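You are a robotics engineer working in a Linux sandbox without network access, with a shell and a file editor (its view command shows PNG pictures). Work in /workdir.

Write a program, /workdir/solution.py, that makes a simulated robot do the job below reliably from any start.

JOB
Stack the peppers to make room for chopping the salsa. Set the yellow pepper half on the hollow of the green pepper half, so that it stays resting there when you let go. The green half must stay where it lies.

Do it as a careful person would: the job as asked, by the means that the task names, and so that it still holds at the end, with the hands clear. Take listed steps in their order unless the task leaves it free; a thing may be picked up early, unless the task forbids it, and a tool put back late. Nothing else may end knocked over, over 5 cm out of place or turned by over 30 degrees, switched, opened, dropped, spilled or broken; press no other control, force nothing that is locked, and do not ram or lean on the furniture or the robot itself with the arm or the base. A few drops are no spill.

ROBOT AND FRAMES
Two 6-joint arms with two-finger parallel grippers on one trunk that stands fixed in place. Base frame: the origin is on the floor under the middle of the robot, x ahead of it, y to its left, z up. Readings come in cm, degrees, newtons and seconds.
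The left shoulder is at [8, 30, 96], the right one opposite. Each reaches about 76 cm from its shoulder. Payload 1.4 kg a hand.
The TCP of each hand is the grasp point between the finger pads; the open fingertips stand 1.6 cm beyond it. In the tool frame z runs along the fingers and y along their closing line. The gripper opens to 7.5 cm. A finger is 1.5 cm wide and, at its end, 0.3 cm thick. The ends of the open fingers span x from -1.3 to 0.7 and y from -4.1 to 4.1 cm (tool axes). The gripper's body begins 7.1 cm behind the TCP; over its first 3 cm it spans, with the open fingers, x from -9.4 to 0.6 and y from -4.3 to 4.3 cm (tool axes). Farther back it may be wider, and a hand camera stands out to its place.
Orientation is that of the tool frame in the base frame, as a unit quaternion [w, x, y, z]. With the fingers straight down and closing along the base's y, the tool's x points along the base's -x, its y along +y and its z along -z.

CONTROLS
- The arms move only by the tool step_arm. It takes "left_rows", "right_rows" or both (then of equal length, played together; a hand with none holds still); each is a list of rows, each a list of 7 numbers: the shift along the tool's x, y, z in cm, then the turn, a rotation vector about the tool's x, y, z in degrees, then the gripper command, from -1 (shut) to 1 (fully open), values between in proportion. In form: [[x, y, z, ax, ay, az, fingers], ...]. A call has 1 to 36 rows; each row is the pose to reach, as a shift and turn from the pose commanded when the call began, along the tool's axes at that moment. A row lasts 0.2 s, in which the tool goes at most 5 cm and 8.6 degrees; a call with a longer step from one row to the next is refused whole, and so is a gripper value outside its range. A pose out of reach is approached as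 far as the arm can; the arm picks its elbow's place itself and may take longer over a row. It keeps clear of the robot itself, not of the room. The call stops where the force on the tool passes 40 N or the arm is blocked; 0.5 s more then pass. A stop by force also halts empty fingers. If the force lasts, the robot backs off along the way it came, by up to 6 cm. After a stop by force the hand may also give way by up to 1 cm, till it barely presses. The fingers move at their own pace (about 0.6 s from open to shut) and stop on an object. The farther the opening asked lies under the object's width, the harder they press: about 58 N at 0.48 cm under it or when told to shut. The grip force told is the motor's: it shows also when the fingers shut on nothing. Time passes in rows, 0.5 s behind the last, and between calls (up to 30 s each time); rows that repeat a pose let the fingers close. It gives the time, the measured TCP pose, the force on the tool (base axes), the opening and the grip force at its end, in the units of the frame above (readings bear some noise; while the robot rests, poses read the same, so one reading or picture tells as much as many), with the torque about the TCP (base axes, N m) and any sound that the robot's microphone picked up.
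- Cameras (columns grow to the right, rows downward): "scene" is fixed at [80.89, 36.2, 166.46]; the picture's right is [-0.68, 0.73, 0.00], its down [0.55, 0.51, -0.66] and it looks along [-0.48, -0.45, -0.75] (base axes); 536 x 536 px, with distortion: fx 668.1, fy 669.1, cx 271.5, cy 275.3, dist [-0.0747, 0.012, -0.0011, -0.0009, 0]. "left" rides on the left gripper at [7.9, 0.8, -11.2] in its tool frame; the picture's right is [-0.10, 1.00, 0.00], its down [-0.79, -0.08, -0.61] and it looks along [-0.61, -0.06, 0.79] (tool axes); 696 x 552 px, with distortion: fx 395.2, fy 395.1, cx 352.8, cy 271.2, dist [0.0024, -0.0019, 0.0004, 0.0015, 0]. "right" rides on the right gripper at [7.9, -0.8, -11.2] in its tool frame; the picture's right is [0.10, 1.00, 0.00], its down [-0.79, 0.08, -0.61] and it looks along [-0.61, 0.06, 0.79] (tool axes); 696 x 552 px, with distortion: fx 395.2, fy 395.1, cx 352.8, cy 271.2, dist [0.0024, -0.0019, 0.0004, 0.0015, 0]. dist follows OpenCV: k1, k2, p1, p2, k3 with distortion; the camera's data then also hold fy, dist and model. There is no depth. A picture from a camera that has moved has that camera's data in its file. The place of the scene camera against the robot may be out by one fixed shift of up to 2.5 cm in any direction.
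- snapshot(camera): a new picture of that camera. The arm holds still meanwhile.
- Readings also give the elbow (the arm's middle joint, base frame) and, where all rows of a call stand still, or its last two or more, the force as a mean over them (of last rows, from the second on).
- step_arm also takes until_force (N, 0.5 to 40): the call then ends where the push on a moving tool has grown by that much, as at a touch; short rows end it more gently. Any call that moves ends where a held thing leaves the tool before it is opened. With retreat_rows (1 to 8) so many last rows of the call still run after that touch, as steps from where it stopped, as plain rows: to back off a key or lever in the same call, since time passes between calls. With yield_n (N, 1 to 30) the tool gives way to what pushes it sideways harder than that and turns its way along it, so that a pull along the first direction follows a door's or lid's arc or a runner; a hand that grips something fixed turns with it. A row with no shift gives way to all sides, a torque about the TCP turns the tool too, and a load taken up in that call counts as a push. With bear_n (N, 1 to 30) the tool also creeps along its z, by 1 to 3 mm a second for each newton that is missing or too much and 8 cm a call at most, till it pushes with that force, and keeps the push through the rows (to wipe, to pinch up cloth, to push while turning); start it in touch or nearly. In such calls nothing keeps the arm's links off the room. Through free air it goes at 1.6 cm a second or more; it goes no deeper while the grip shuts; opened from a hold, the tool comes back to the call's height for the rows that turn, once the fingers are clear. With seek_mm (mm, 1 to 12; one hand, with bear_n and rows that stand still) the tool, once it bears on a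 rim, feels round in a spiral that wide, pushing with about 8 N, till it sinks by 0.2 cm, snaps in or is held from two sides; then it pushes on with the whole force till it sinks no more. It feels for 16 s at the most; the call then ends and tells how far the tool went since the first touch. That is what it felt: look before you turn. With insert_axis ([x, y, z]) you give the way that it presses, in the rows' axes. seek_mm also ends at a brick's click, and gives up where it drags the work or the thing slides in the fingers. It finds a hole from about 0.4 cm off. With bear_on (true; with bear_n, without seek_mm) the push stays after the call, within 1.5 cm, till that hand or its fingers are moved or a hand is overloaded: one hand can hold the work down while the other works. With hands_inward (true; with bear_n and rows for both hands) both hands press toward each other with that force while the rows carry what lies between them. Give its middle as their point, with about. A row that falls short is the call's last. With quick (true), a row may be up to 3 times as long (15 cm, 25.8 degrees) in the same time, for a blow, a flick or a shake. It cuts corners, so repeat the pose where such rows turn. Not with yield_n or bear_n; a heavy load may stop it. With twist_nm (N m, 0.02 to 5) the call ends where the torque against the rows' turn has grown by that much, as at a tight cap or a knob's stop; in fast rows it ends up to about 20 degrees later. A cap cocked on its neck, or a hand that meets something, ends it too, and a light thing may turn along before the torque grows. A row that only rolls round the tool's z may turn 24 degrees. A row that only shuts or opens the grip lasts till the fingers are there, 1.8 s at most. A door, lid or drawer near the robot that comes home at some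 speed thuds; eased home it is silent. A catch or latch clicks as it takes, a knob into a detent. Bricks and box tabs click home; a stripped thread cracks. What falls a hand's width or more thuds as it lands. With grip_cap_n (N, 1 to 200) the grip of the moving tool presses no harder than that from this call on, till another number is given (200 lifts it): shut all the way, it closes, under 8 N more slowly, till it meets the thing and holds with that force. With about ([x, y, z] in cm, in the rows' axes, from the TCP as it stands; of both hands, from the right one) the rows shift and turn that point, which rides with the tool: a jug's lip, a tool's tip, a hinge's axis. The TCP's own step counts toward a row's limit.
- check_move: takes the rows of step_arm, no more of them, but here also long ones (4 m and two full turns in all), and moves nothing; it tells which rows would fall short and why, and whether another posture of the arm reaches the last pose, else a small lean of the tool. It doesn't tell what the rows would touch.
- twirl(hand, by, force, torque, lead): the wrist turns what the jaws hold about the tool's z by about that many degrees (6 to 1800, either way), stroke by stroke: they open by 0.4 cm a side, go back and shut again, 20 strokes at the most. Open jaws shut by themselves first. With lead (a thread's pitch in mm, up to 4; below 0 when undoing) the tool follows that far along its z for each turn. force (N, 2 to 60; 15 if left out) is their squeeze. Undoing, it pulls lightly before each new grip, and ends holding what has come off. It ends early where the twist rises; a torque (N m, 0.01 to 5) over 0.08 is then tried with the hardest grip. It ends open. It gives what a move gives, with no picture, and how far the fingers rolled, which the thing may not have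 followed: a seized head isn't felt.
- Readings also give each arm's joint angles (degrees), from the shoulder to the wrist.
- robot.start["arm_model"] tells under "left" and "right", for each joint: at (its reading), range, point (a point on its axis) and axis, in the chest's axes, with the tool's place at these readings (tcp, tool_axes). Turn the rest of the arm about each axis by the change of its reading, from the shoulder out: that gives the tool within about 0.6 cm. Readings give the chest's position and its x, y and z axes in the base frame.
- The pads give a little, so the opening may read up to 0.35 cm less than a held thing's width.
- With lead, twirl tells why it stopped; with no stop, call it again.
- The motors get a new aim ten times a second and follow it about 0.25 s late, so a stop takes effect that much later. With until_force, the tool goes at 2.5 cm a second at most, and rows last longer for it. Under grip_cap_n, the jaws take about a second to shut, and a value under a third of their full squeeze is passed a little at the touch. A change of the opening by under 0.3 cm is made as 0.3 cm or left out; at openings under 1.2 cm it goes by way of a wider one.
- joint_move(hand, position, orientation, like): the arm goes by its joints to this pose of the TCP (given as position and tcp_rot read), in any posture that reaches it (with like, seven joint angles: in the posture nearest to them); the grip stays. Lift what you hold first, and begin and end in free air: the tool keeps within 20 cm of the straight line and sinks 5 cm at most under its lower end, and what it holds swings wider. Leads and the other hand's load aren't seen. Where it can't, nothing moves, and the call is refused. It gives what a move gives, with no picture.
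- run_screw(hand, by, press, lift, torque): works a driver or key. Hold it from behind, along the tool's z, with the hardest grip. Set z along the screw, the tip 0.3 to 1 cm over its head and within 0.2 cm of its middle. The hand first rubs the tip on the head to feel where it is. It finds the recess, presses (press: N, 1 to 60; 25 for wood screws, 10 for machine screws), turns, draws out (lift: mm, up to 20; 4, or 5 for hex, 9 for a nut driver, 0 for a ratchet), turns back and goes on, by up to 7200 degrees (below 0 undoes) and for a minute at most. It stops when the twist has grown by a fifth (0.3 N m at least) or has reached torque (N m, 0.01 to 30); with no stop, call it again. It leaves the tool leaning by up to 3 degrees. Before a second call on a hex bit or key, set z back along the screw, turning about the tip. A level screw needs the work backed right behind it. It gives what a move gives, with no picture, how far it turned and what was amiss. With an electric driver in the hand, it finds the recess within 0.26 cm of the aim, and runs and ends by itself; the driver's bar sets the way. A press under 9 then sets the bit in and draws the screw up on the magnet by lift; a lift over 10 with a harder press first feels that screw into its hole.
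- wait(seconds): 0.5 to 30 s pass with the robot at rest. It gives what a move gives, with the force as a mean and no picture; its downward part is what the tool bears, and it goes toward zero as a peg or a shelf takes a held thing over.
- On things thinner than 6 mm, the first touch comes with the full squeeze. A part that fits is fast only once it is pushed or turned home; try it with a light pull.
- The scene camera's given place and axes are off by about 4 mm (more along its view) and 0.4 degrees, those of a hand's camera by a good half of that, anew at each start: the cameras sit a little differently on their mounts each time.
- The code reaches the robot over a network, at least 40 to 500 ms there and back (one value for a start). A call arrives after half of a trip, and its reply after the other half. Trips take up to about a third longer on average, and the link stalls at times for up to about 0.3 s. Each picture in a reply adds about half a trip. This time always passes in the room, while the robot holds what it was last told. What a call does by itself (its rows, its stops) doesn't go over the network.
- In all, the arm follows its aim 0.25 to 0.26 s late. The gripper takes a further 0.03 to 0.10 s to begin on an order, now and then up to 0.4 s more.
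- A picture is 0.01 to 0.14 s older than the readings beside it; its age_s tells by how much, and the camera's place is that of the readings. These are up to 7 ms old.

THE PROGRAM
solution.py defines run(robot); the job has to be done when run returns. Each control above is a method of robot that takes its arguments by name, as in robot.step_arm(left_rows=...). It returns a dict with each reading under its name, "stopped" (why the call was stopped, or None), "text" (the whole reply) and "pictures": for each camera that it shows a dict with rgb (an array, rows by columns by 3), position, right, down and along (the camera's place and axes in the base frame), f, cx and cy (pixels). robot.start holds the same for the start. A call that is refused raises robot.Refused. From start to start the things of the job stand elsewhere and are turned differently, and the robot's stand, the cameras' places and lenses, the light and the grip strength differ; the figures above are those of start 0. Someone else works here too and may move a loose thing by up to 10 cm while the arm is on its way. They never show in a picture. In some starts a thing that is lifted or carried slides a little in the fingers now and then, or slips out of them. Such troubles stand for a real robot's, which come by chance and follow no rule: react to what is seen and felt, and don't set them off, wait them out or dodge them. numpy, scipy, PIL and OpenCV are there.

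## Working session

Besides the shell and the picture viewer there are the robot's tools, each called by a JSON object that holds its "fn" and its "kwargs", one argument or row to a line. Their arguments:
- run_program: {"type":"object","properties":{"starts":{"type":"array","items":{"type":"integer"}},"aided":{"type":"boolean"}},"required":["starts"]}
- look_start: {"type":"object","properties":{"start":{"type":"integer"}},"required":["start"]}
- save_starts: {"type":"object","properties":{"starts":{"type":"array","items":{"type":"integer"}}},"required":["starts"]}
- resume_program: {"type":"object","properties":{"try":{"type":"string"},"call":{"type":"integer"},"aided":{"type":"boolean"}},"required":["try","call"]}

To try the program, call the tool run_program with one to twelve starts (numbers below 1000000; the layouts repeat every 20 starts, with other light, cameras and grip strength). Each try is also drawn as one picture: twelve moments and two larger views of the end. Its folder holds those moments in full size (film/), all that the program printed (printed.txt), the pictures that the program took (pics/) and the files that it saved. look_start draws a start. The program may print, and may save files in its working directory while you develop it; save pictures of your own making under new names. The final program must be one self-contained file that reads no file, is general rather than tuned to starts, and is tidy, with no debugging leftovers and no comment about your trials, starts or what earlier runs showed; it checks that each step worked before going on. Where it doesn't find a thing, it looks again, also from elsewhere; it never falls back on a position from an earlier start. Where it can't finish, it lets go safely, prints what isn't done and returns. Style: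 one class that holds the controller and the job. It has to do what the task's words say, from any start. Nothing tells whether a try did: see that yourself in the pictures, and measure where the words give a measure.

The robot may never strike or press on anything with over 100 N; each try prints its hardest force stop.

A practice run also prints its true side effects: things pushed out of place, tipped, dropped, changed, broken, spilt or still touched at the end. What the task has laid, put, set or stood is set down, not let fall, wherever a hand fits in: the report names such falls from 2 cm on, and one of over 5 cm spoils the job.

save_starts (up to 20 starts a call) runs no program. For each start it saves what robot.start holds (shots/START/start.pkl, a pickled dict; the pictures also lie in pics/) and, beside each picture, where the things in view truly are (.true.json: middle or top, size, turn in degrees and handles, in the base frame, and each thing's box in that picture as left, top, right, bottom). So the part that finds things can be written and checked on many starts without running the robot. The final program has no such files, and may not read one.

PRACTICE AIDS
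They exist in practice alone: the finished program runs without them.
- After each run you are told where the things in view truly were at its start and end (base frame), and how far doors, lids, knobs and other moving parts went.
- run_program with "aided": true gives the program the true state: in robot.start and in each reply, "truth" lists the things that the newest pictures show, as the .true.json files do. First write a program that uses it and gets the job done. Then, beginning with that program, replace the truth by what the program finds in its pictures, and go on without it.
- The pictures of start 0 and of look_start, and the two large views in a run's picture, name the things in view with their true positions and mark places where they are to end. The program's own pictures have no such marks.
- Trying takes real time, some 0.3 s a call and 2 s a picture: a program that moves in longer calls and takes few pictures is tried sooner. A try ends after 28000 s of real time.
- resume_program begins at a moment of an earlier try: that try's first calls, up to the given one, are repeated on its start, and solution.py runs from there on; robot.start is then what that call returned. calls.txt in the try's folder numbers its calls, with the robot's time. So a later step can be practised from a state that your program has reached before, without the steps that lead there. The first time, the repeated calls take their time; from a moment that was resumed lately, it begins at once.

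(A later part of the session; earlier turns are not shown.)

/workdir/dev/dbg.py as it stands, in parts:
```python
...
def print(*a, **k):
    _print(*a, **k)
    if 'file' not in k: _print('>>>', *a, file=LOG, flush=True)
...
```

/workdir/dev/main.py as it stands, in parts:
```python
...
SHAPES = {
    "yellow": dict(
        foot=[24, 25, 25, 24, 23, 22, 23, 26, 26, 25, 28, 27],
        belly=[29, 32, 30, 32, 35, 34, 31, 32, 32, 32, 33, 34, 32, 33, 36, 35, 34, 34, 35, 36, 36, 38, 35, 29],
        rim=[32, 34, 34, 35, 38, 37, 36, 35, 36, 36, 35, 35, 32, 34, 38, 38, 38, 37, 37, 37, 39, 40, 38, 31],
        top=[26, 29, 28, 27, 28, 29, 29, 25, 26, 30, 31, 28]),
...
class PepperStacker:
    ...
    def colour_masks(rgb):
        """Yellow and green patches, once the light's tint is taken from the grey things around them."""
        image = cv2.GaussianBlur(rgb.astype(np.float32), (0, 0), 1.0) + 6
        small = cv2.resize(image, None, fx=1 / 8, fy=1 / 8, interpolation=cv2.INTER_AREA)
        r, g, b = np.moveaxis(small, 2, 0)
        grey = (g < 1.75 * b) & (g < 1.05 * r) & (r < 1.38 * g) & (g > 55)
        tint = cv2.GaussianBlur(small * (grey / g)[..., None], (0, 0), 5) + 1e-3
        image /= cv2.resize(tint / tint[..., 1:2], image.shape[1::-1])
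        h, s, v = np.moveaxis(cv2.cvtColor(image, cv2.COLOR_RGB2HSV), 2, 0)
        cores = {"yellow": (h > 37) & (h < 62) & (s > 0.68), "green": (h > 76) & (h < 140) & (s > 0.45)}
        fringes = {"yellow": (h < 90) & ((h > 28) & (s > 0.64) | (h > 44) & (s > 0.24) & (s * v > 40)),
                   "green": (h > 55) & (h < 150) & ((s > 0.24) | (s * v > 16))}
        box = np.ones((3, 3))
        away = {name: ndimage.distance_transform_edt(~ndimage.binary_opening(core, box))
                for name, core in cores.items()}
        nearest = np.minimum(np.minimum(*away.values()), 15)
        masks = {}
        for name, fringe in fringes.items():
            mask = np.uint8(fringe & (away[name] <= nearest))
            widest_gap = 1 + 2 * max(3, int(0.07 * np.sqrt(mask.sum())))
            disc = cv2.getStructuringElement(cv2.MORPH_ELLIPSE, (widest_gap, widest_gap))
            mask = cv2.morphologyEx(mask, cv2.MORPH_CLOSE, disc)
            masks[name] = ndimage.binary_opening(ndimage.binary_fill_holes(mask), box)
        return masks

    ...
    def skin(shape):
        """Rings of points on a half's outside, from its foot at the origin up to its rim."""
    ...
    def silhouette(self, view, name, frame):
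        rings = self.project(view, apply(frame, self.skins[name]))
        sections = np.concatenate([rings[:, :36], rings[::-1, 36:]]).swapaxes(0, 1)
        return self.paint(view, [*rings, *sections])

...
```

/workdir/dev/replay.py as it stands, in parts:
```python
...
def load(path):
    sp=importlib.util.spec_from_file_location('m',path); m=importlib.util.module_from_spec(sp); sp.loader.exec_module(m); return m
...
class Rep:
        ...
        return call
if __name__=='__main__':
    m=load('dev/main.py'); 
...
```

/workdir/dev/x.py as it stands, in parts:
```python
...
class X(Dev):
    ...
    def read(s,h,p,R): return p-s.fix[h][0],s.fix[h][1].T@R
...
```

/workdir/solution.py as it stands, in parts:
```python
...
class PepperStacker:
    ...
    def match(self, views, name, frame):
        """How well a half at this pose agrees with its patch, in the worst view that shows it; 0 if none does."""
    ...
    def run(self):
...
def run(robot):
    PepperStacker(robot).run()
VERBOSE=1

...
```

View /workdir/dev/o.png

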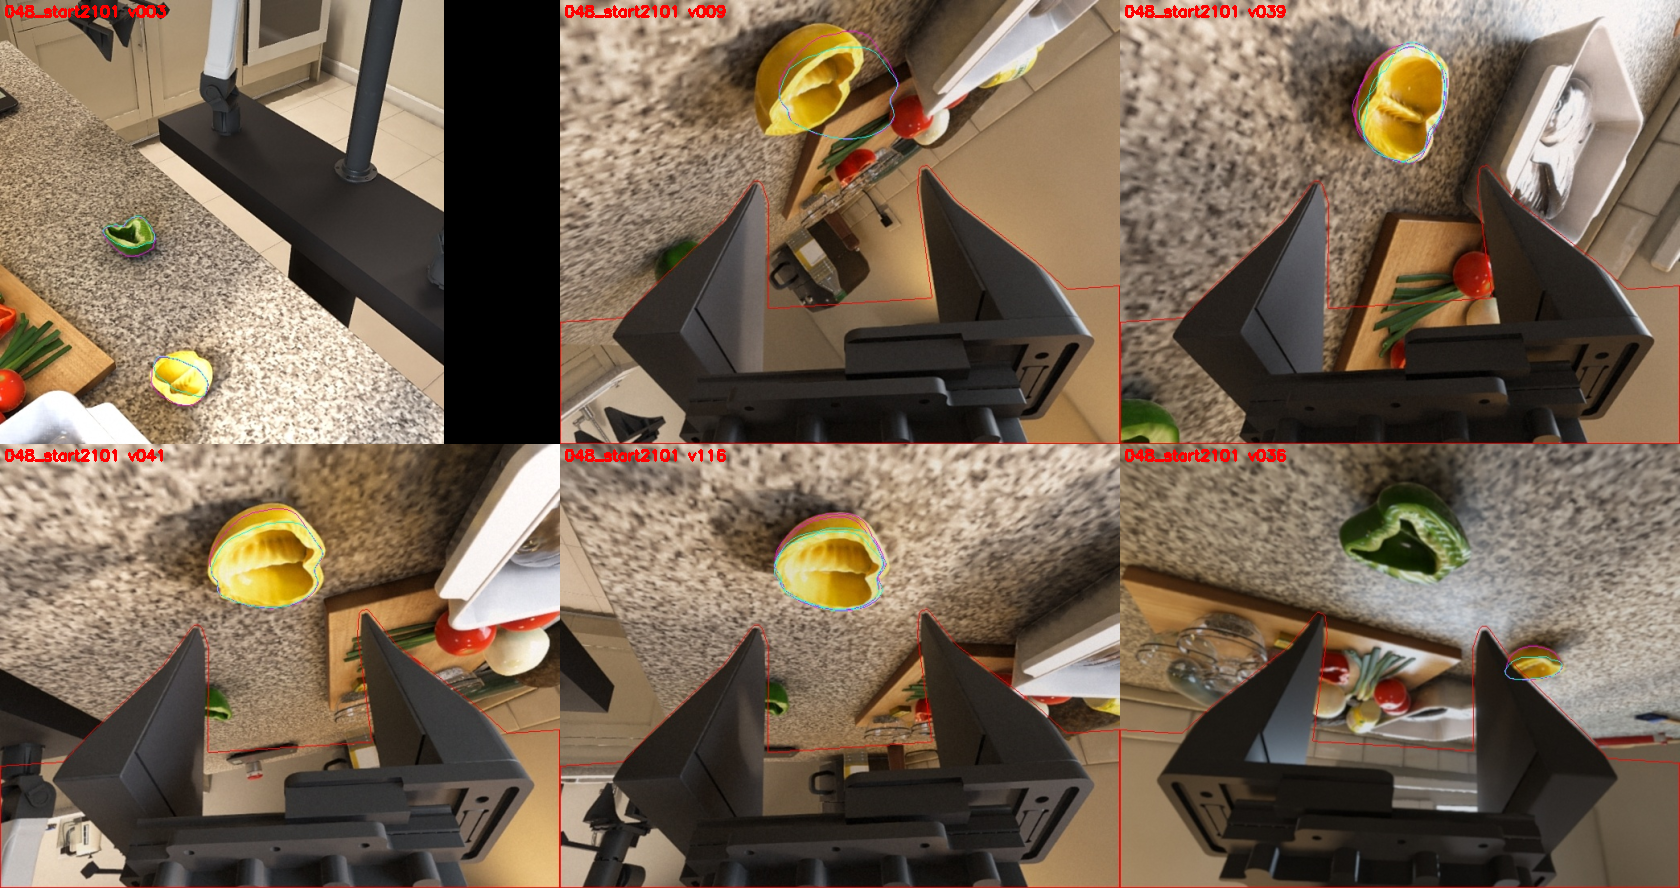

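```bash
cd /workdir && cat > dev/t_m3.py <<'EOF'
import pickle,sys
exec(open('dev/main.py').read())
d=sys.argv[1]; st,log=pickle.load(open(d+'/log.pkl','rb'))
ims=[]
for n in map(int,sys.argv[2:]):
    name,k,rep=log[n-1]; p=rep['pictures'][k['camera']]; rgb=p['rgb']
    m=PepperStacker.colour_masks(rgb)['yellow']
    lab,c=ndimage.label(m); big=np.argmax(np.bincount(lab.ravel())[1:])+1 if c else 0
    cy,cx=map(int,ndimage.center_of_mass(lab==big)); r=60 if k['camera']=='scene' else 110
    im=rgb.copy(); cv2.drawContours(im,cv2.findContours(np.uint8(m),0,1)[0],-1,(255,0,255))
    pad=lambda a: np.pad(a,((r,r),(r,r),(0,0)))[cy:cy+2*r,cx:cx+2*r]
    ims.append(np.vstack([cv2.resize(pad(a),(440,440),interpolation=cv2.INTER_NEAREST) for a in (rgb,im)]))
cv2.imwrite('dev/o.png',np.hstack(ims)[...,::-1])
EOF
python dev/t_m3.py runs/048_start2101 3 41 116 39
```

```text
(no output)
```

View /workdir/dev/o.png

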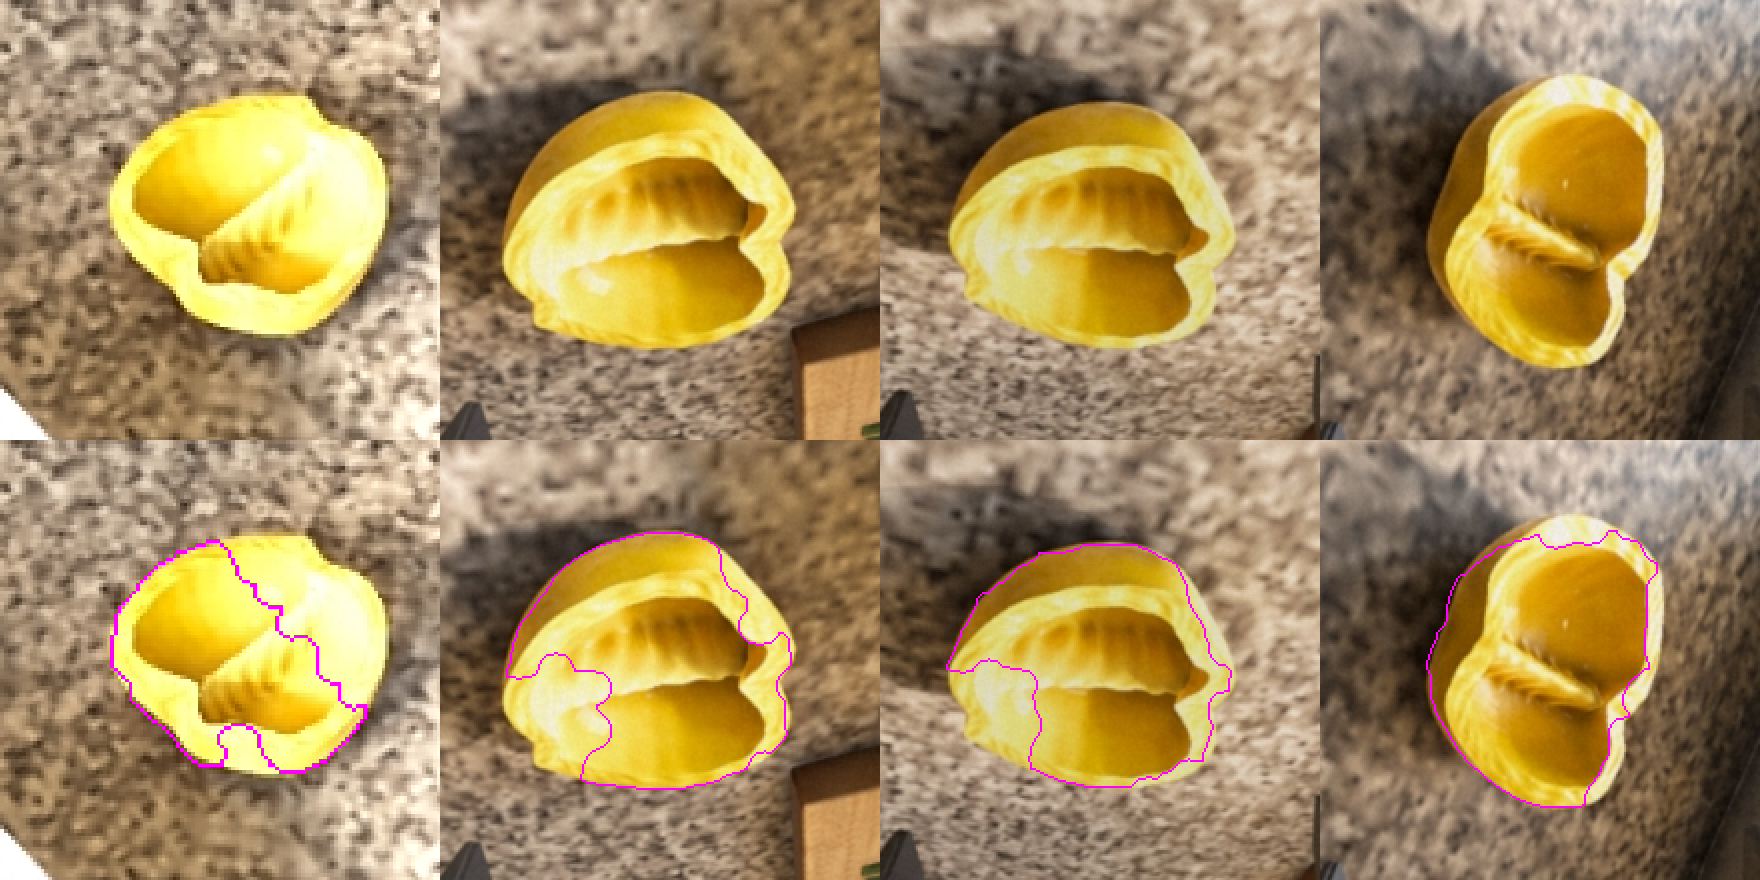

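```bash
cd /workdir && cat > dev/t_m4.py <<'EOF'
import pickle,sys
src=open('dev/main.py').read().replace("        box = np.ones((3, 3))\n","        box = np.ones((3, 3)); G.update(locals())\n")
G={}
exec(src)
np.set_printoptions(precision=2,suppress=True,linewidth=200)
d=sys.argv[1]; st,log=pickle.load(open(d+'/log.pkl','rb'))
ims=[]
for n in map(int,sys.argv[2:]):
    name,k,rep=log[n-1]; p=rep['pictures'][k['camera']]; rgb=p['rgb']
    m=PepperStacker.colour_masks(rgb)['yellow']
    lab,c=ndimage.label(m); big=np.argmax(np.bincount(lab.ravel())[1:])+1 if c else 0
    cy,cx=map(int,ndimage.center_of_mass(lab==big)); r=60 if k['camera']=='scene' else 110
    im=rgb//2
    im[G['fringes']['yellow']]=(255,128,0); im[G['cores']['yellow']]=(255,255,0); im[G['cores']['green']]=(0,255,0)
    pad=lambda a: np.pad(a,((r,r),(r,r),(0,0)))[cy:cy+2*r,cx:cx+2*r]
    ims.append(np.vstack([cv2.resize(pad(a),(440,440),interpolation=cv2.INTER_NEAREST) for a in (rgb,im)]))
    near=ndimage.binary_dilation(lab==big,iterations=25)&~m&(rgb[...,0]>230)&(rgb[...,2].astype(int)<rgb[...,1]-50)
    t=G['tint'][cy//8,cx//8]
    print(n,'tint',t/t[1],'rgb',np.percentile(rgb[near],[10,50,90],axis=0).tolist(),'hsv',[np.percentile(G[c][near],[10,50,90]) for c in 'hsv'])
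cv2.imwrite('dev/o.png',np.hstack(ims)[...,::-1])
EOF
python dev/t_m4.py runs/048_start2101 3 41 116 39; cat dev/t_scene.py | head -40
```

```text
3 tint [1.14 1.   0.8 ] rgb [[252.0, 250.0, 118.0], [255.0, 255.0, 166.0], [255.0, 255.0, 192.0]] hsv [array([ 72.54,  91.11, 126.68]), array([0.1, 0.2, 0.4]), array([242.33, 260.09, 260.82])]
41 tint [1.16 1.   0.72] rgb [[240.0, 218.0, 97.4], [244.0, 233.0, 133.0], [248.0, 240.0, 175.0]] hsv [array([ 68.77,  96.65, 173.16]), array([0.12, 0.2 , 0.41]), array([220.78, 238.22, 245.5 ])]
116 tint [1.13 1.   0.76] rgb [[231.0, 218.2, 139.0], [231.0, 221.0, 157.0], [231.4, 221.8, 164.8]] hsv [array([ 80.98,  91.71, 121.91]), array([0.08, 0.14, 0.21]), array([216.07, 216.94, 221.16])]
39 tint [1.17 1.   0.76] rgb [[235.0, 218.0, 140.0], [240.0, 230.0, 167.0], [245.0, 236.0, 180.0]] hsv [array([ 73.63, 124.31, 186.78]), array([0.09, 0.14, 0.21]), array([215.6 , 234.38, 241.48])]
import sys; sys.path.insert(0,'dev')
from vis import *
import pickle,json,time
np.set_printoptions(precision=2,suppress=True)
for s in range(20):
    t0=time.time()
    v=make_view(pickle.load(open(f'shots/{s}/start.pkl','rb'))['pictures']['scene'])
    T={t['name'].split()[0]:t for t in json.load(open(f'shots/{s}/pics/000_scene.true.json'))['things']}
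    o=f'{s:2d}'
    for n in SKIN:
        r=search(v,n)
        if not r: o+=' NONE'; continue
        p,R,iou,_=r[0][0]; dy=lambda R:(yaw(R)-T[n]['yaw']+180)%360-180
        alt=max([x[2] for x in r[0] if abs((yaw(x[1])-yaw(R)+180)%360-180)>30])
        o+=f" | {n} {p[:2]-T[n]['centre'][:2]} {dy(R):5.0f} iou {iou:.3f} altyaw {alt:.3f} others {[round(float(x[0][2]),2) for x in r[1:]]}"
    print(o,round(time.time()-t0,1))
```

View /workdir/dev/o.png

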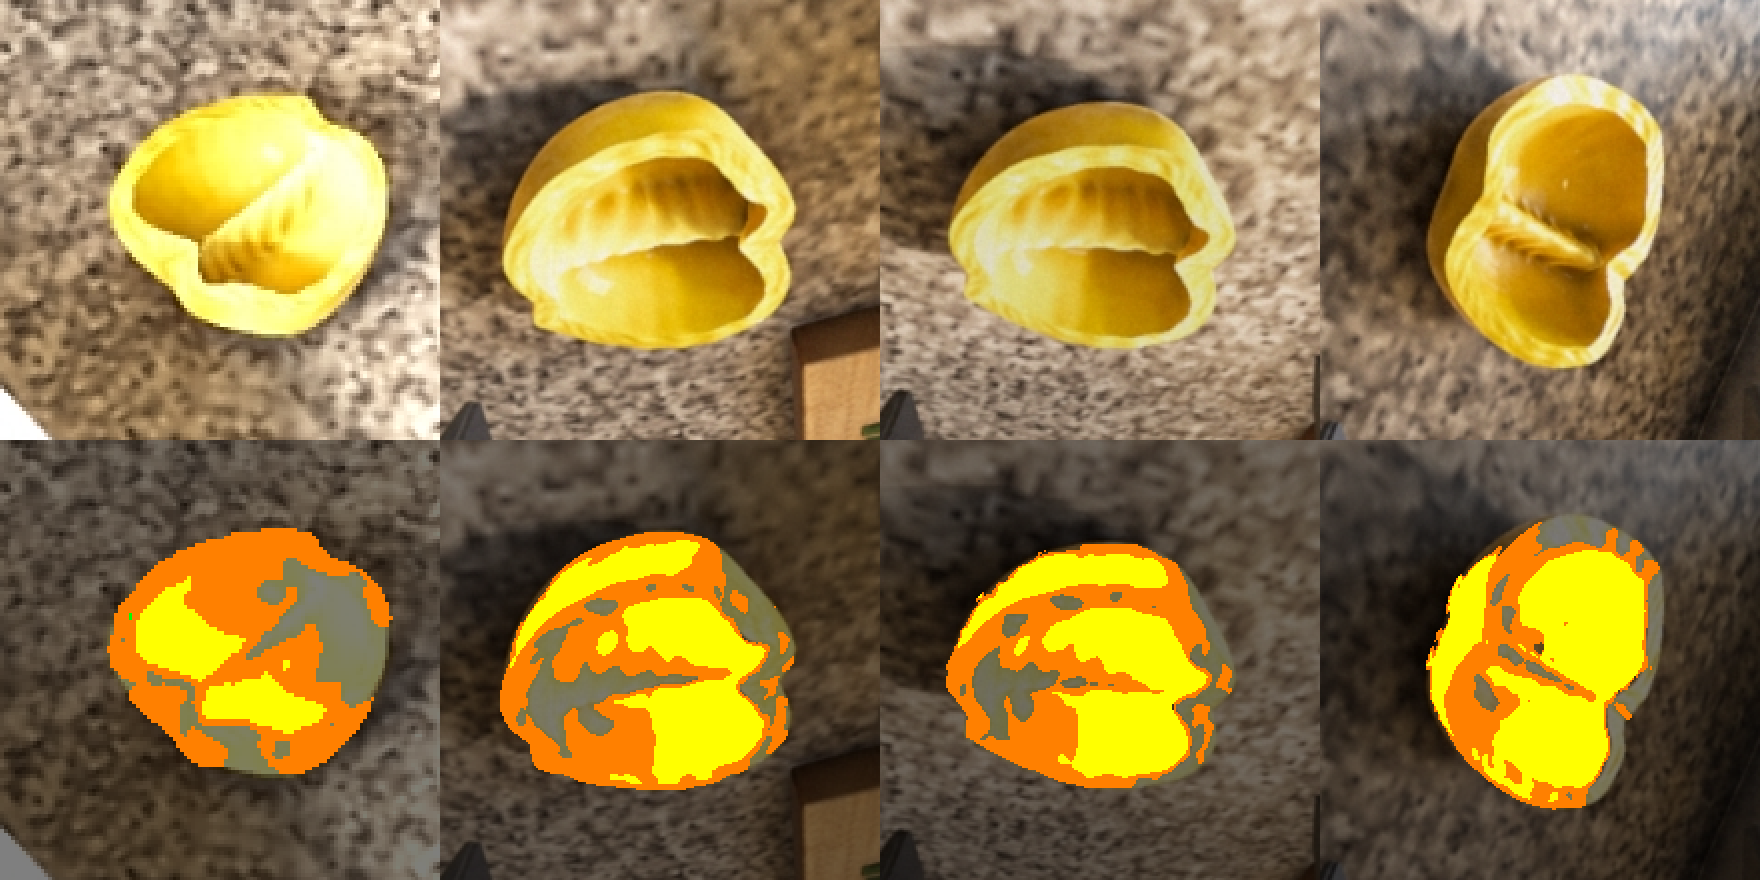

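```bash
cd /workdir && cat dev/mkset.py; ls dev/set | wc -l; du -sh dev/set; cat dev/t_m2.py | head -60; ls runs/*/log.pkl | wc -l; df -h /workdir | tail -1; free -g
```

```text
"""replays logs -> registered views with truth"""
import pickle,sys,os
exec(open('dev/main.py').read())
class R:
    def __init__(s,st): s.start=st
    def snapshot(s,camera): return s.rep
os.makedirs('dev/set',exist_ok=True)
for d in sys.argv[1:]:
    st,log=pickle.load(open(d+'/log.pkl','rb')); r=R(st); J=PepperStacker(r); out=[]
    for n,(name,k,rep) in enumerate(log,1):
        if name!='snapshot': J.state.update(rep); continue
        r.rep=rep; c=k['camera']; v=J.look(c)
        if c=='scene' and J.map is None: J.map=v
        t={t['name'].split()[0]:t for t in rep.get('truth',[]) if 'pepper half' in t['name']}
        out.append(dict(n=n,cam=c,truth=t,gap=J.state.get(c+'_finger_gap'),tool=J.tool(c) if c!='scene' else None,**{k:v[k] for k in('rgb','pose','lens','dist','hidden')}))
    pickle.dump(out,open('dev/set/'+os.path.basename(d)+'.pkl','wb'))
52
1.1G	dev/set
import sys; sys.path.insert(0,'dev')
from replay import *
import cv2
from scipy import ndimage
m=load('dev/main.py'); d='runs/046_start840010/pics/'; out=[]
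for n in ('004_scene','028_scene','052_scene'):
    rgb=cv2.imread(d+n+'.png')[...,::-1]; k=m.PepperStacker.colour_masks(rgb)['yellow']; L,c=ndimage.label(k)
    i=max(range(1,c+1),key=lambda j:(L==j).sum()); print(n,np.array(ndimage.center_of_mass(L==i)),(L==i).sum())
for n in ('015_right','019_right','043_right','064_left'):
    im=cv2.imread(d+n+'.png'); k=m.PepperStacker.colour_masks(im[...,::-1])['yellow']
    cv2.drawContours(im,cv2.findContours(np.uint8(k),1,1)[0],-1,(255,0,255)); out.append(cv2.resize(im[60:340,200:520],None,fx=1.3,fy=1.3))
cv2.imwrite('dev/s.png',np.hstack(out))
im=cv2.imread(d+'019_right.png')[...,::-1]
for y in range(170,260,8): print(y,im[y,350],cv2.cvtColor(np.float32(im[y:y+1,350:351])+6,cv2.COLOR_RGB2HSV).ravel())
204
/dev/vda        252G   12G   70G  14% /
               total        used        free      shared  buff/cache   available
Mem:               3           0           2           0           0           3
Swap:              0           0           0
```

```bash
cd /workdir && mkdir -p dev/lab && cat > dev/mklab.py <<'EOF'
"""replays logs with the program that made them -> pictures with the fitted silhouettes"""
import sys,os,pickle; sys.path.insert(0,'dev')
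from replay import *
from multiprocessing import Pool
import cv2, io, contextlib, types
cv2.setNumThreads(1)
def one(d):
    dst='dev/lab/'+os.path.basename(d)+'.pkl'
    if os.path.exists(dst): return
    src=open(d+'/solution.py').read().split('VERBOSE=')[0]
    m=types.ModuleType('m'); exec(src,m.__dict__); out={}
    class D(m.PepperStacker):
        def look(s,c):
            v=super().look(c); v['n']=s.robot.n; v['cam']=c; return v
        def note(s,views,name,ok):
            if ok:
                for v in views:
                    if 'n' in v and s.match([v],name,s.halves[name])>0:
                        e=out.setdefault(v['n'],dict(cam=v['cam'],n=v['n'],**{k:v[k] for k in('rgb','pose','lens','dist')},hidden=np.packbits(v['hidden'])))
                        if name not in e or v['n']==s.robot.n: e[name]=s.halves[name].copy()
            return ok
        def track(s,views,name,*a): return s.note(views,name,super().track(views,name,*a))
        def search(s,views,name,*a): return s.note(views,name,super().search(views,name,*a))
    try:
        with contextlib.redirect_stdout(io.StringIO()): D(Rep(d)).run()
    except Exception as e: print(d,repr(e))
    pickle.dump(list(out.values()),open(dst,'wb'))
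with Pool(2) as p: p.map(one,sys.argv[1:],1)
EOF
(time python dev/mklab.py $(ls -d runs/038_* runs/039_* runs/040_* runs/041_* runs/048_* runs/02[6-9]_* | while read d; do [ -f $d/log.pkl ] && echo $d; done)) > dev/bg.txt 2>&1; tail -30 dev/bg.txt; ls dev/lab | wc -l
```

```text
Still running in the background as job /tmp/bash_jobs.1000/4b887be101b2 (pid 12716).
```

{"fn": "save_starts", "kwargs": {
  "starts": [3100,3101,3102,3103,3104,3105,3106,3107,3108,3109,3110,3111,3112,3113,3114,3115,3116,3117,3118,3119]
}}

```text
shots/3100: start.pkl, pics/000_scene.true.json, pics/000_right.true.json, pics/000_left.true.json
shots/3101: start.pkl, pics/000_scene.true.json, pics/000_right.true.json, pics/000_left.true.json
shots/3102: start.pkl, pics/000_scene.true.json, pics/000_right.true.json, pics/000_left.true.json
shots/3103: start.pkl, pics/000_scene.true.json, pics/000_right.true.json, pics/000_left.true.json
shots/3104: start.pkl, pics/000_scene.true.json, pics/000_right.true.json, pics/000_left.true.json
shots/3105: start.pkl, pics/000_scene.true.json, pics/000_right.true.json, pics/000_left.true.json
shots/3106: start.pkl, pics/000_scene.true.json, pics/000_right.true.json, pics/000_left.true.json
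shots/3107: start.pkl, pics/000_scene.true.json, pics/000_right.true.json, pics/000_left.true.json
shots/3108: start.pkl, pics/000_scene.true.json, pics/000_right.true.json, pics/000_left.true.json
shots/3109: start.pkl, pics/000_scene.true.json, pics/000_right.true.json, pics/000_left.true.json
shots/3110: start.pkl, pics/000_scene.true.json, pics/000_right.true.json, pics/000_left.true.json
shots/3111: start.pkl, pics/000_scene.true.json, pics/000_right.true.json, pics/000_left.true.json
shots/3112: start.pkl, pics/000_scene.true.json, pics/000_right.true.json, pics/000_left.true.json
shots/3113: start.pkl, pics/000_scene.true.json, pics/000_right.true.json, pics/000_left.true.json
shots/3114: start.pkl, pics/000_scene.true.json, pics/000_right.true.json, pics/000_left.true.json
shots/3115: start.pkl, pics/000_scene.true.json, pics/000_right.true.json, pics/000_left.true.json
shots/3116: start.pkl, pics/000_scene.true.json, pics/000_right.true.json, pics/000_left.true.json
shots/3117: start.pkl, pics/000_scene.true.json, pics/000_right.true.json, pics/000_left.true.json
shots/3118: start.pkl, pics/000_scene.true.json, pics/000_right.true.json, pics/000_left.true.json
shots/3119: start.pkl, pics/000_scene.true.json, pics/000_right.true.json, pics/000_left.true.json
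```

```bash
cd /workdir && cat /tmp/bash_jobs.1000/4b887be101b2/stdout | cut -c1-200; du -sh dev/lab
```

```text
real	11m3.659s
user	21m5.771s
sys	0m20.761s
104
1.6G	dev/lab
```

```bash
cd /workdir && cat > dev/mkpix.py <<'EOF'
import pickle,glob,sys
from multiprocessing import Pool
src=open('dev/main.py').read().replace("        box = np.ones((3, 3))\n","        box = np.ones((3, 3)); G.update(locals())\n")
G={}
exec(src); cv2.setNumThreads(1)
J=PepperStacker.__new__(PepperStacker); J.skins={n:J.skin(s) for n,s in SHAPES.items()}
def one(f):
    out=[]
    for e in pickle.load(open(f,'rb')):
        rgb=e['rgb']; H=np.unpackbits(e['hidden'])[:rgb.shape[0]*rgb.shape[1]].reshape(rgb.shape[:2])>0
        M={n:J.silhouette(e,n,e[n]) if n in e else np.zeros_like(H) for n in SHAPES}
        masks=J.colour_masks(rgb); t=G['tint']; t=cv2.resize(t/t[...,1:2],rgb.shape[1::-1])
        raw=cv2.GaussianBlur(rgb.astype(np.float32),(0,0),1.0)
        d={n:ndimage.distance_transform_edt(~M[n])-ndimage.distance_transform_edt(M[n]) if M[n].any() else np.full(H.shape,99) for n in M}
        any_=ndimage.binary_dilation(masks['yellow']|masks['green'],iterations=6)
        sets={'yellow':(d['yellow']<-3)&~H&~ndimage.binary_dilation(masks['green']&(d['yellow']>-12),iterations=3),
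              'green':(d['green']<-3)&~H&(d['yellow']>5)&(('yellow' in e)|~ndimage.binary_dilation(masks['yellow'],iterations=6)),
              'bg':(np.minimum(d['yellow'],d['green'])<40)&(np.minimum(d['yellow'],d['green'])>7)&~any_&~H}
        for n,k in sets.items():
            k=k&(raw[...,1]>170); i=np.flatnonzero(k); 
            if len(i): 
                i=np.random.choice(i,min(len(i),300),replace=False)
                out.append((f[8:-4],e['n'],e['cam'],n,k.sum(),np.c_[raw.reshape(-1,3)[i],t.reshape(-1,3)[i]]))
    return out
with Pool(2) as p: res=sum(p.map(one,sorted(glob.glob('dev/lab/*.pkl')),1),[])
pickle.dump(res,open('dev/pix.pkl','wb')); print(len(res))
EOF
time python dev/mkpix.py && cat > dev/t_pix.py <<'EOF'
import pickle,numpy as np,cv2
res=pickle.load(open('dev/pix.pkl','rb'))
rows=[]
for lo,hi in ((170,200),(200,220),(220,240),(240,256)):
    ims=[]
    for fade in (1,0.5,0):
        im=np.zeros((400,400,3),np.float32)
        for n,c in (('yellow',2),('green',1),('bg',0)):
            P=np.vstack([r[5] for r in res if r[3]==n]); P=P[(P[:,1]>=lo)&(P[:,1]<hi)]
            x=(P[:,:3]+6)/P[:,3:]**fade
            h=np.histogram2d(x[:,2]/x[:,1],x[:,0]/x[:,1],400,[[0,1.2],[.7,1.5]])[0]
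            im[...,c]=np.clip(np.log1p(cv2.GaussianBlur(h,(0,0),1)*5)*70,0,255)
        for v in (.2,.4,.6,.8,1): im[int(v/1.2*400)]=70
        for v in (.8,.9,1,1.1,1.2,1.3): im[:,int((v-.7)/.8*400)]=70
        cv2.putText(im:=np.uint8(im),f'g {lo}-{hi} fade {fade}',(4,14),0,.5,(255,255,255)); ims.append(im)
    rows.append(np.vstack(ims))
cv2.imwrite('dev/o.png',np.hstack(rows))
EOF
python dev/t_pix.py
```

```text
2547
real	1m27.439s
user	2m44.079s
sys	0m4.038s
```

View /workdir/dev/o.png

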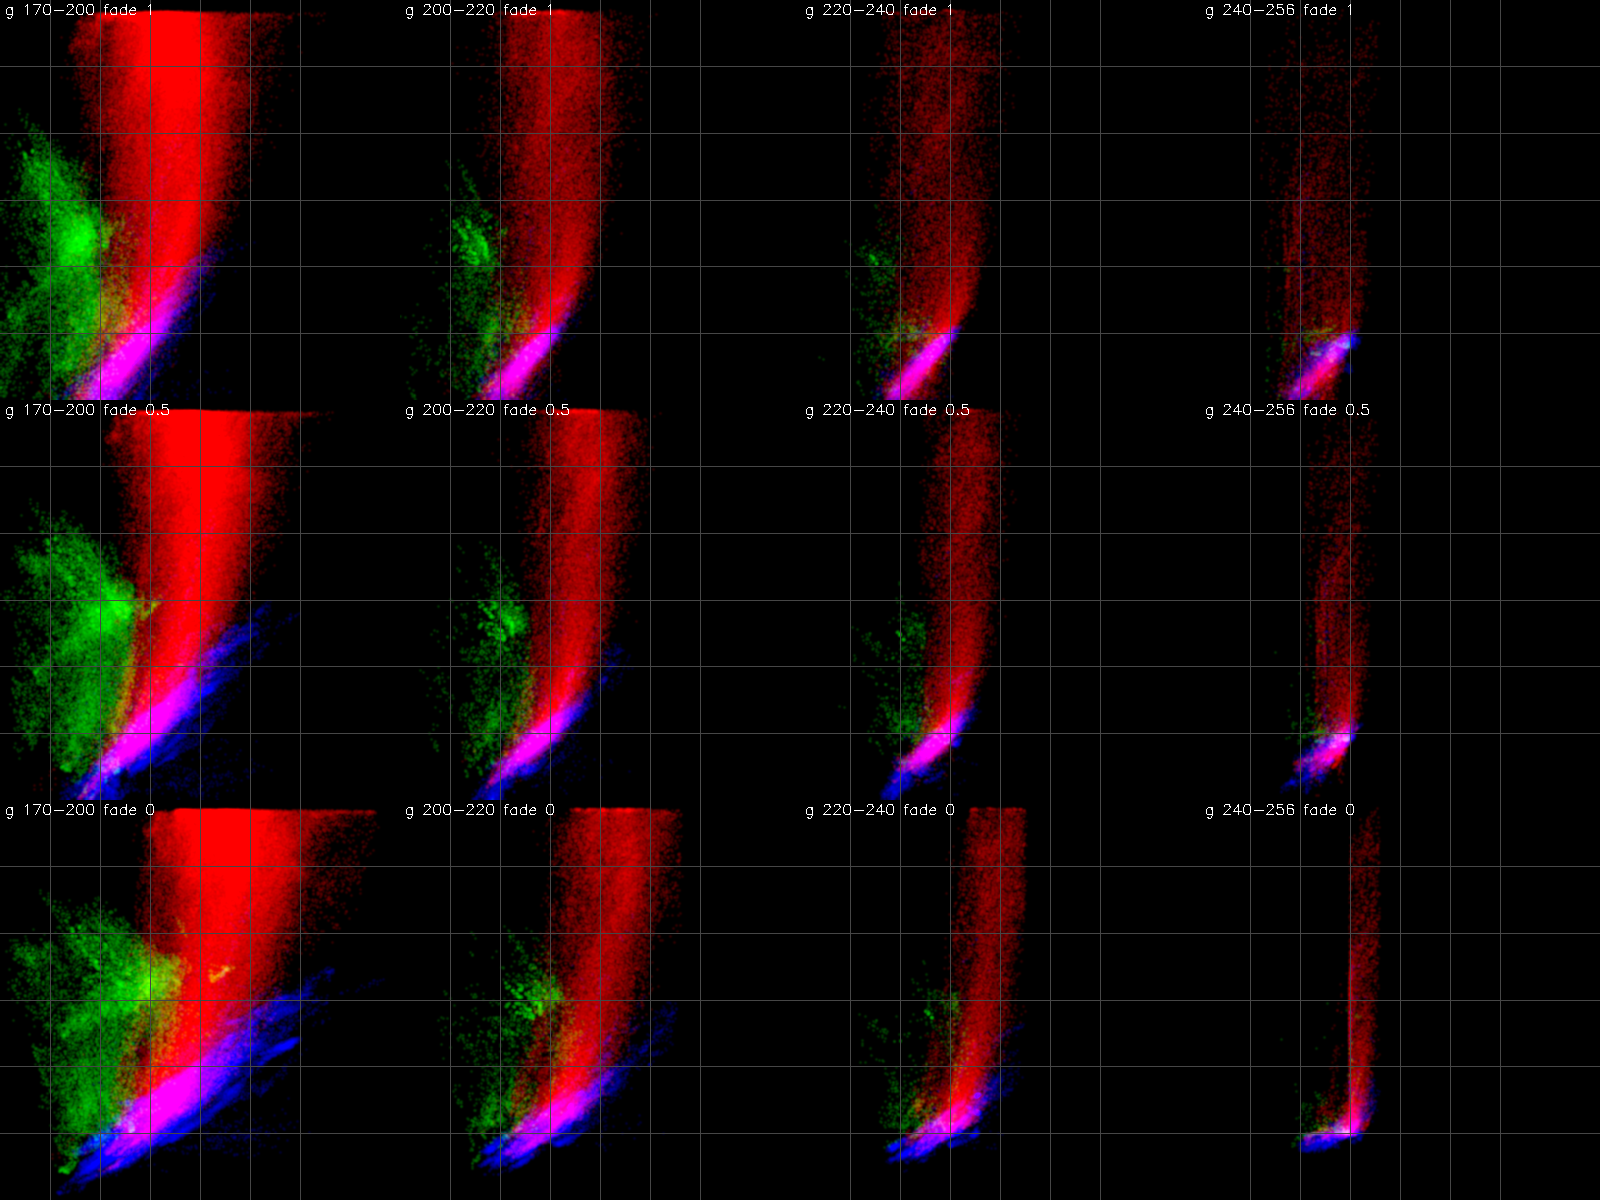

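```bash
cd /workdir && cat > dev/evalmask.py <<'EOF'
import pickle,glob,sys,types
from multiprocessing import Pool
import numpy as np, cv2
from scipy import ndimage
cv2.setNumThreads(1)
src=open('dev/main.py').read()
OLD="        image /= cv2.resize(tint / tint[..., 1:2], image.shape[1::-1])\n"
def variant(fade=None,core=None,fringe=None):
    s=src
    if fade: s=s.replace(OLD,OLD[:-1]+f" ** np.clip({fade}, 0.1, 1)\n")
    if core: s=s.replace("(h < 62) & (s > 0.68)",f"(h < 62) & ((s > 0.68) | {core})")
    if fringe: s=s.replace("(h > 44) & (s > 0.24) & (s * v > 40)",fringe)
    m=types.ModuleType('m'); exec(s,m.__dict__); return m
V={'old':variant(),
 'f130':variant("(275 - image[..., 1:2]) / 130"),
 'f130c':variant("(275 - image[..., 1:2]) / 130","(h > 46) & (s > 0.4) & (v > 205)"),
 'f130cf':variant("(275 - image[..., 1:2]) / 130","(h > 46) & (s > 0.4) & (v > 205)","(h > 44) & (s > 0.18) & (s * v > 40)"),
 'f90c':variant("(275 - image[..., 1:2]) / 90","(h > 46) & (s > 0.4) & (v > 205)"),
}
m=V['old']; J=m.PepperStacker.__new__(m.PepperStacker); J.skins={n:J.skin(s) for n,s in m.SHAPES.items()}
def one(f):
    out=[]
    for e in pickle.load(open(f,'rb')):
        rgb=e['rgb']; H=np.unpackbits(e['hidden'])[:rgb.shape[0]*rgb.shape[1]].reshape(rgb.shape[:2])>0
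        M={n:J.silhouette(e,n,e[n]) for n in m.SHAPES if n in e}
        K={k:v.PepperStacker.colour_masks(rgb) for k,v in V.items()}
        for n in M:
            other='green' if n=='yellow' else 'yellow'
            skip=H|ndimage.binary_dilation(K['old'][other],iterations=3)
            if other in M and n=='green': skip=skip|M[other]
            t=1 if e['cam']=='scene' else 2
            inner=ndimage.binary_erosion(M[n],iterations=t)&~skip; d=cv2.distanceTransform(np.uint8(~M[n]),2,3); ring=(d>t)&(d<20)&~H
            if inner.sum()<300: continue
            out.append((f[8:-4],e['n'],e['cam'],n,np.array([[(inner&~k[n]).sum(),(ring&k[n]).sum()] for k in K.values()])/M[n].sum()))
    return out
if __name__=='__main__':
    with Pool(2) as p: res=sum(p.map(one,sorted(glob.glob('dev/lab/*.pkl')),1),[])
    pickle.dump((list(V),res),open('dev/ev.pkl','wb'))
    np.set_printoptions(precision=3,suppress=True,linewidth=200)
    print(list(V))
    for n in m.SHAPES:
        for sc in (1,0):
            R=[r for r in res if r[3]==n and (r[2]=='scene')==sc]; A=np.array([r[4] for r in R]); T=A.sum(2)
            print(n,'scene' if sc else 'hand',len(R),'miss',A[...,0].mean(0)*100,'false',A[...,1].mean(0)*100,'p99',np.percentile(T,99,axis=0),'max',T.max(0))
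            for i in np.argsort(-T.max(1))[:6]: print('   ',R[i][:3],T[i])
            for i in np.argsort(T[:,0]-T[:,1:].max(1))[:4]: print('  w',R[i][:3],T[i])
EOF
time python dev/evalmask.py
```

```text
['old', 'f130', 'f130c', 'f130cf', 'f90c']
yellow scene 270 miss [0.522 0.287 0.281 0.212 0.326] false [1.487 1.645 1.831 1.982 1.737] p99 [0.175 0.1   0.211 0.269 0.189] max [0.195 0.219 0.338 0.468 0.299]
    ('048_start2101', 99, 'scene') [0.18  0.219 0.338 0.468 0.299]
    ('048_start2101', 16, 'scene') [0.185 0.139 0.26  0.329 0.237]
    ('048_start2101', 60, 'scene') [0.195 0.114 0.223 0.281 0.202]
    ('048_start2101', 3, 'scene') [0.173 0.073 0.205 0.264 0.182]
    ('041_start1734', 62, 'scene') [0.092 0.094 0.094 0.094 0.092]
    ('028_start224', 3, 'scene') [0.081 0.081 0.081 0.081 0.081]
  w ('048_start2101', 99, 'scene') [0.18  0.219 0.338 0.468 0.299]
  w ('048_start2101', 16, 'scene') [0.185 0.139 0.26  0.329 0.237]
  w ('048_start2101', 3, 'scene') [0.173 0.073 0.205 0.264 0.182]
  w ('048_start2101', 60, 'scene') [0.195 0.114 0.223 0.281 0.202]
yellow hand 1184 miss [1.349 1.217 1.203 1.113 1.264] false [0.668 0.7   0.708 0.737 0.686] p99 [0.09  0.088 0.087 0.087 0.087] max [0.136 0.136 0.136 0.133 0.136]
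    ('048_start2101', 101, 'left') [0.136 0.133 0.133 0.132 0.134]
    ('026_start20018', 35, 'right') [0.136 0.136 0.136 0.133 0.136]
    ('048_start2101', 116, 'left') [0.117 0.102 0.016 0.021 0.01 ]
    ('026_start20018', 37, 'right') [0.117 0.103 0.103 0.102 0.117]
    ('026_start20018', 40, 'right') [0.115 0.116 0.116 0.11  0.115]
    ('028_start263', 34, 'right') [0.115 0.115 0.115 0.114 0.115]
  w ('040_start1702', 18, 'left') [0.009 0.009 0.042 0.044 0.041]
  w ('048_start2101', 111, 'right') [0.014 0.018 0.018 0.029 0.017]
  w ('026_start30003', 19, 'left') [0.022 0.027 0.027 0.038 0.025]
  w ('028_start283', 51, 'right') [0.034 0.039 0.039 0.047 0.038]
green scene 224 miss [0.405 0.382 0.382 0.382 0.403] false [0.603 0.607 0.607 0.607 0.603] p99 [0.06 0.06 0.06 0.06 0.06] max [0.061 0.061 0.061 0.061 0.061]
    ('048_start2101', 108, 'scene') [0.061 0.061 0.061 0.061 0.061]
    ('048_start2101', 3, 'scene') [0.061 0.061 0.061 0.061 0.061]
    ('048_start2101', 60, 'scene') [0.06 0.06 0.06 0.06 0.06]
    ('048_start2101', 16, 'scene') [0.06 0.06 0.06 0.06 0.06]
    ('048_start2101', 75, 'scene') [0.06 0.06 0.06 0.06 0.06]
    ('048_start2101', 46, 'scene') [0.06 0.06 0.06 0.06 0.06]
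  w ('029_start164', 3, 'scene') [0.005 0.013 0.013 0.013 0.005]
  w ('026_start10012', 5, 'scene') [0.009 0.009 0.009 0.009 0.009]
  w ('026_start10012', 51, 'scene') [0.001 0.001 0.001 0.001 0.001]
  w ('026_start10012', 25, 'scene') [0.005 0.005 0.005 0.005 0.005]
green hand 208 miss [1.375 1.364 1.364 1.364 1.372] false [0.467 0.466 0.466 0.466 0.467] p99 [0.093 0.091 0.091 0.091 0.092] max [0.114 0.114 0.114 0.114 0.114]
    ('027_start203', 45, 'right') [0.114 0.114 0.114 0.114 0.114]
    ('028_start323', 47, 'right') [0.104 0.104 0.104 0.104 0.104]
    ('026_start30003', 68, 'right') [0.094 0.091 0.091 0.091 0.093]
    ('028_start263', 43, 'right') [0.083 0.082 0.082 0.082 0.083]
    ('028_start283', 46, 'right') [0.082 0.08  0.08  0.08  0.082]
    ('028_start303', 50, 'right') [0.08 0.08 0.08 0.08 0.08]
  w ('038_start547', 23, 'left') [0.004 0.007 0.007 0.007 0.008]
  w ('038_start547', 28, 'left') [0.017 0.018 0.018 0.018 0.019]
  w ('040_start1701', 25, 'left') [0.003 0.003 0.003 0.003 0.003]
  w ('039_start632', 60, 'right') [0.022 0.022 0.022 0.022 0.022]
real	4m40.074s
user	8m43.183s
sys	0m19.335s
```

```bash
cd /workdir && cat > dev/t_m5.py <<'EOF'
import sys; sys.path.insert(0,'dev')
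from evalmask import *
cols=[]
for a in sys.argv[2:]:
    d,n=a.split(':'); st,log=pickle.load(open(f'runs/{d}/log.pkl','rb')); name,k,rep=log[int(n)-1]; rgb=rep['pictures'][k['camera']]['rgb']
    K=[V[v].PepperStacker.colour_masks(rgb) for v in sys.argv[1].split(',')]
    lab,c=ndimage.label(K[0]['yellow']); big=np.argmax(np.bincount(lab.ravel())[1:])+1
    cy,cx=map(int,ndimage.center_of_mass(lab==big)); r=int(1.0*np.sqrt((lab==big).sum()))+15
    pad=lambda a: np.pad(a,((r,r),(r,r),(0,0)))[cy:cy+2*r,cx:cx+2*r]
    ims=[]
    for k in K:
        im=rgb.copy()
        for nm,c in (('yellow',(255,0,255)),('green',(0,255,255))): cv2.drawContours(im,cv2.findContours(np.uint8(k[nm]),0,1)[0],-1,c)
        ims.append(cv2.resize(pad(im),(250,250),interpolation=cv2.INTER_AREA))
    cols.append(np.vstack(ims))
cv2.imwrite('dev/o.png',np.hstack(cols)[...,::-1])
EOF
python dev/t_m5.py old,f130c,f130cf,f90c 048_start2101:3 048_start2101:99 048_start2101:41 048_start2101:39 040_start1702:18 026_start20018:35 028_start263:34
```

```text
(no output)
```

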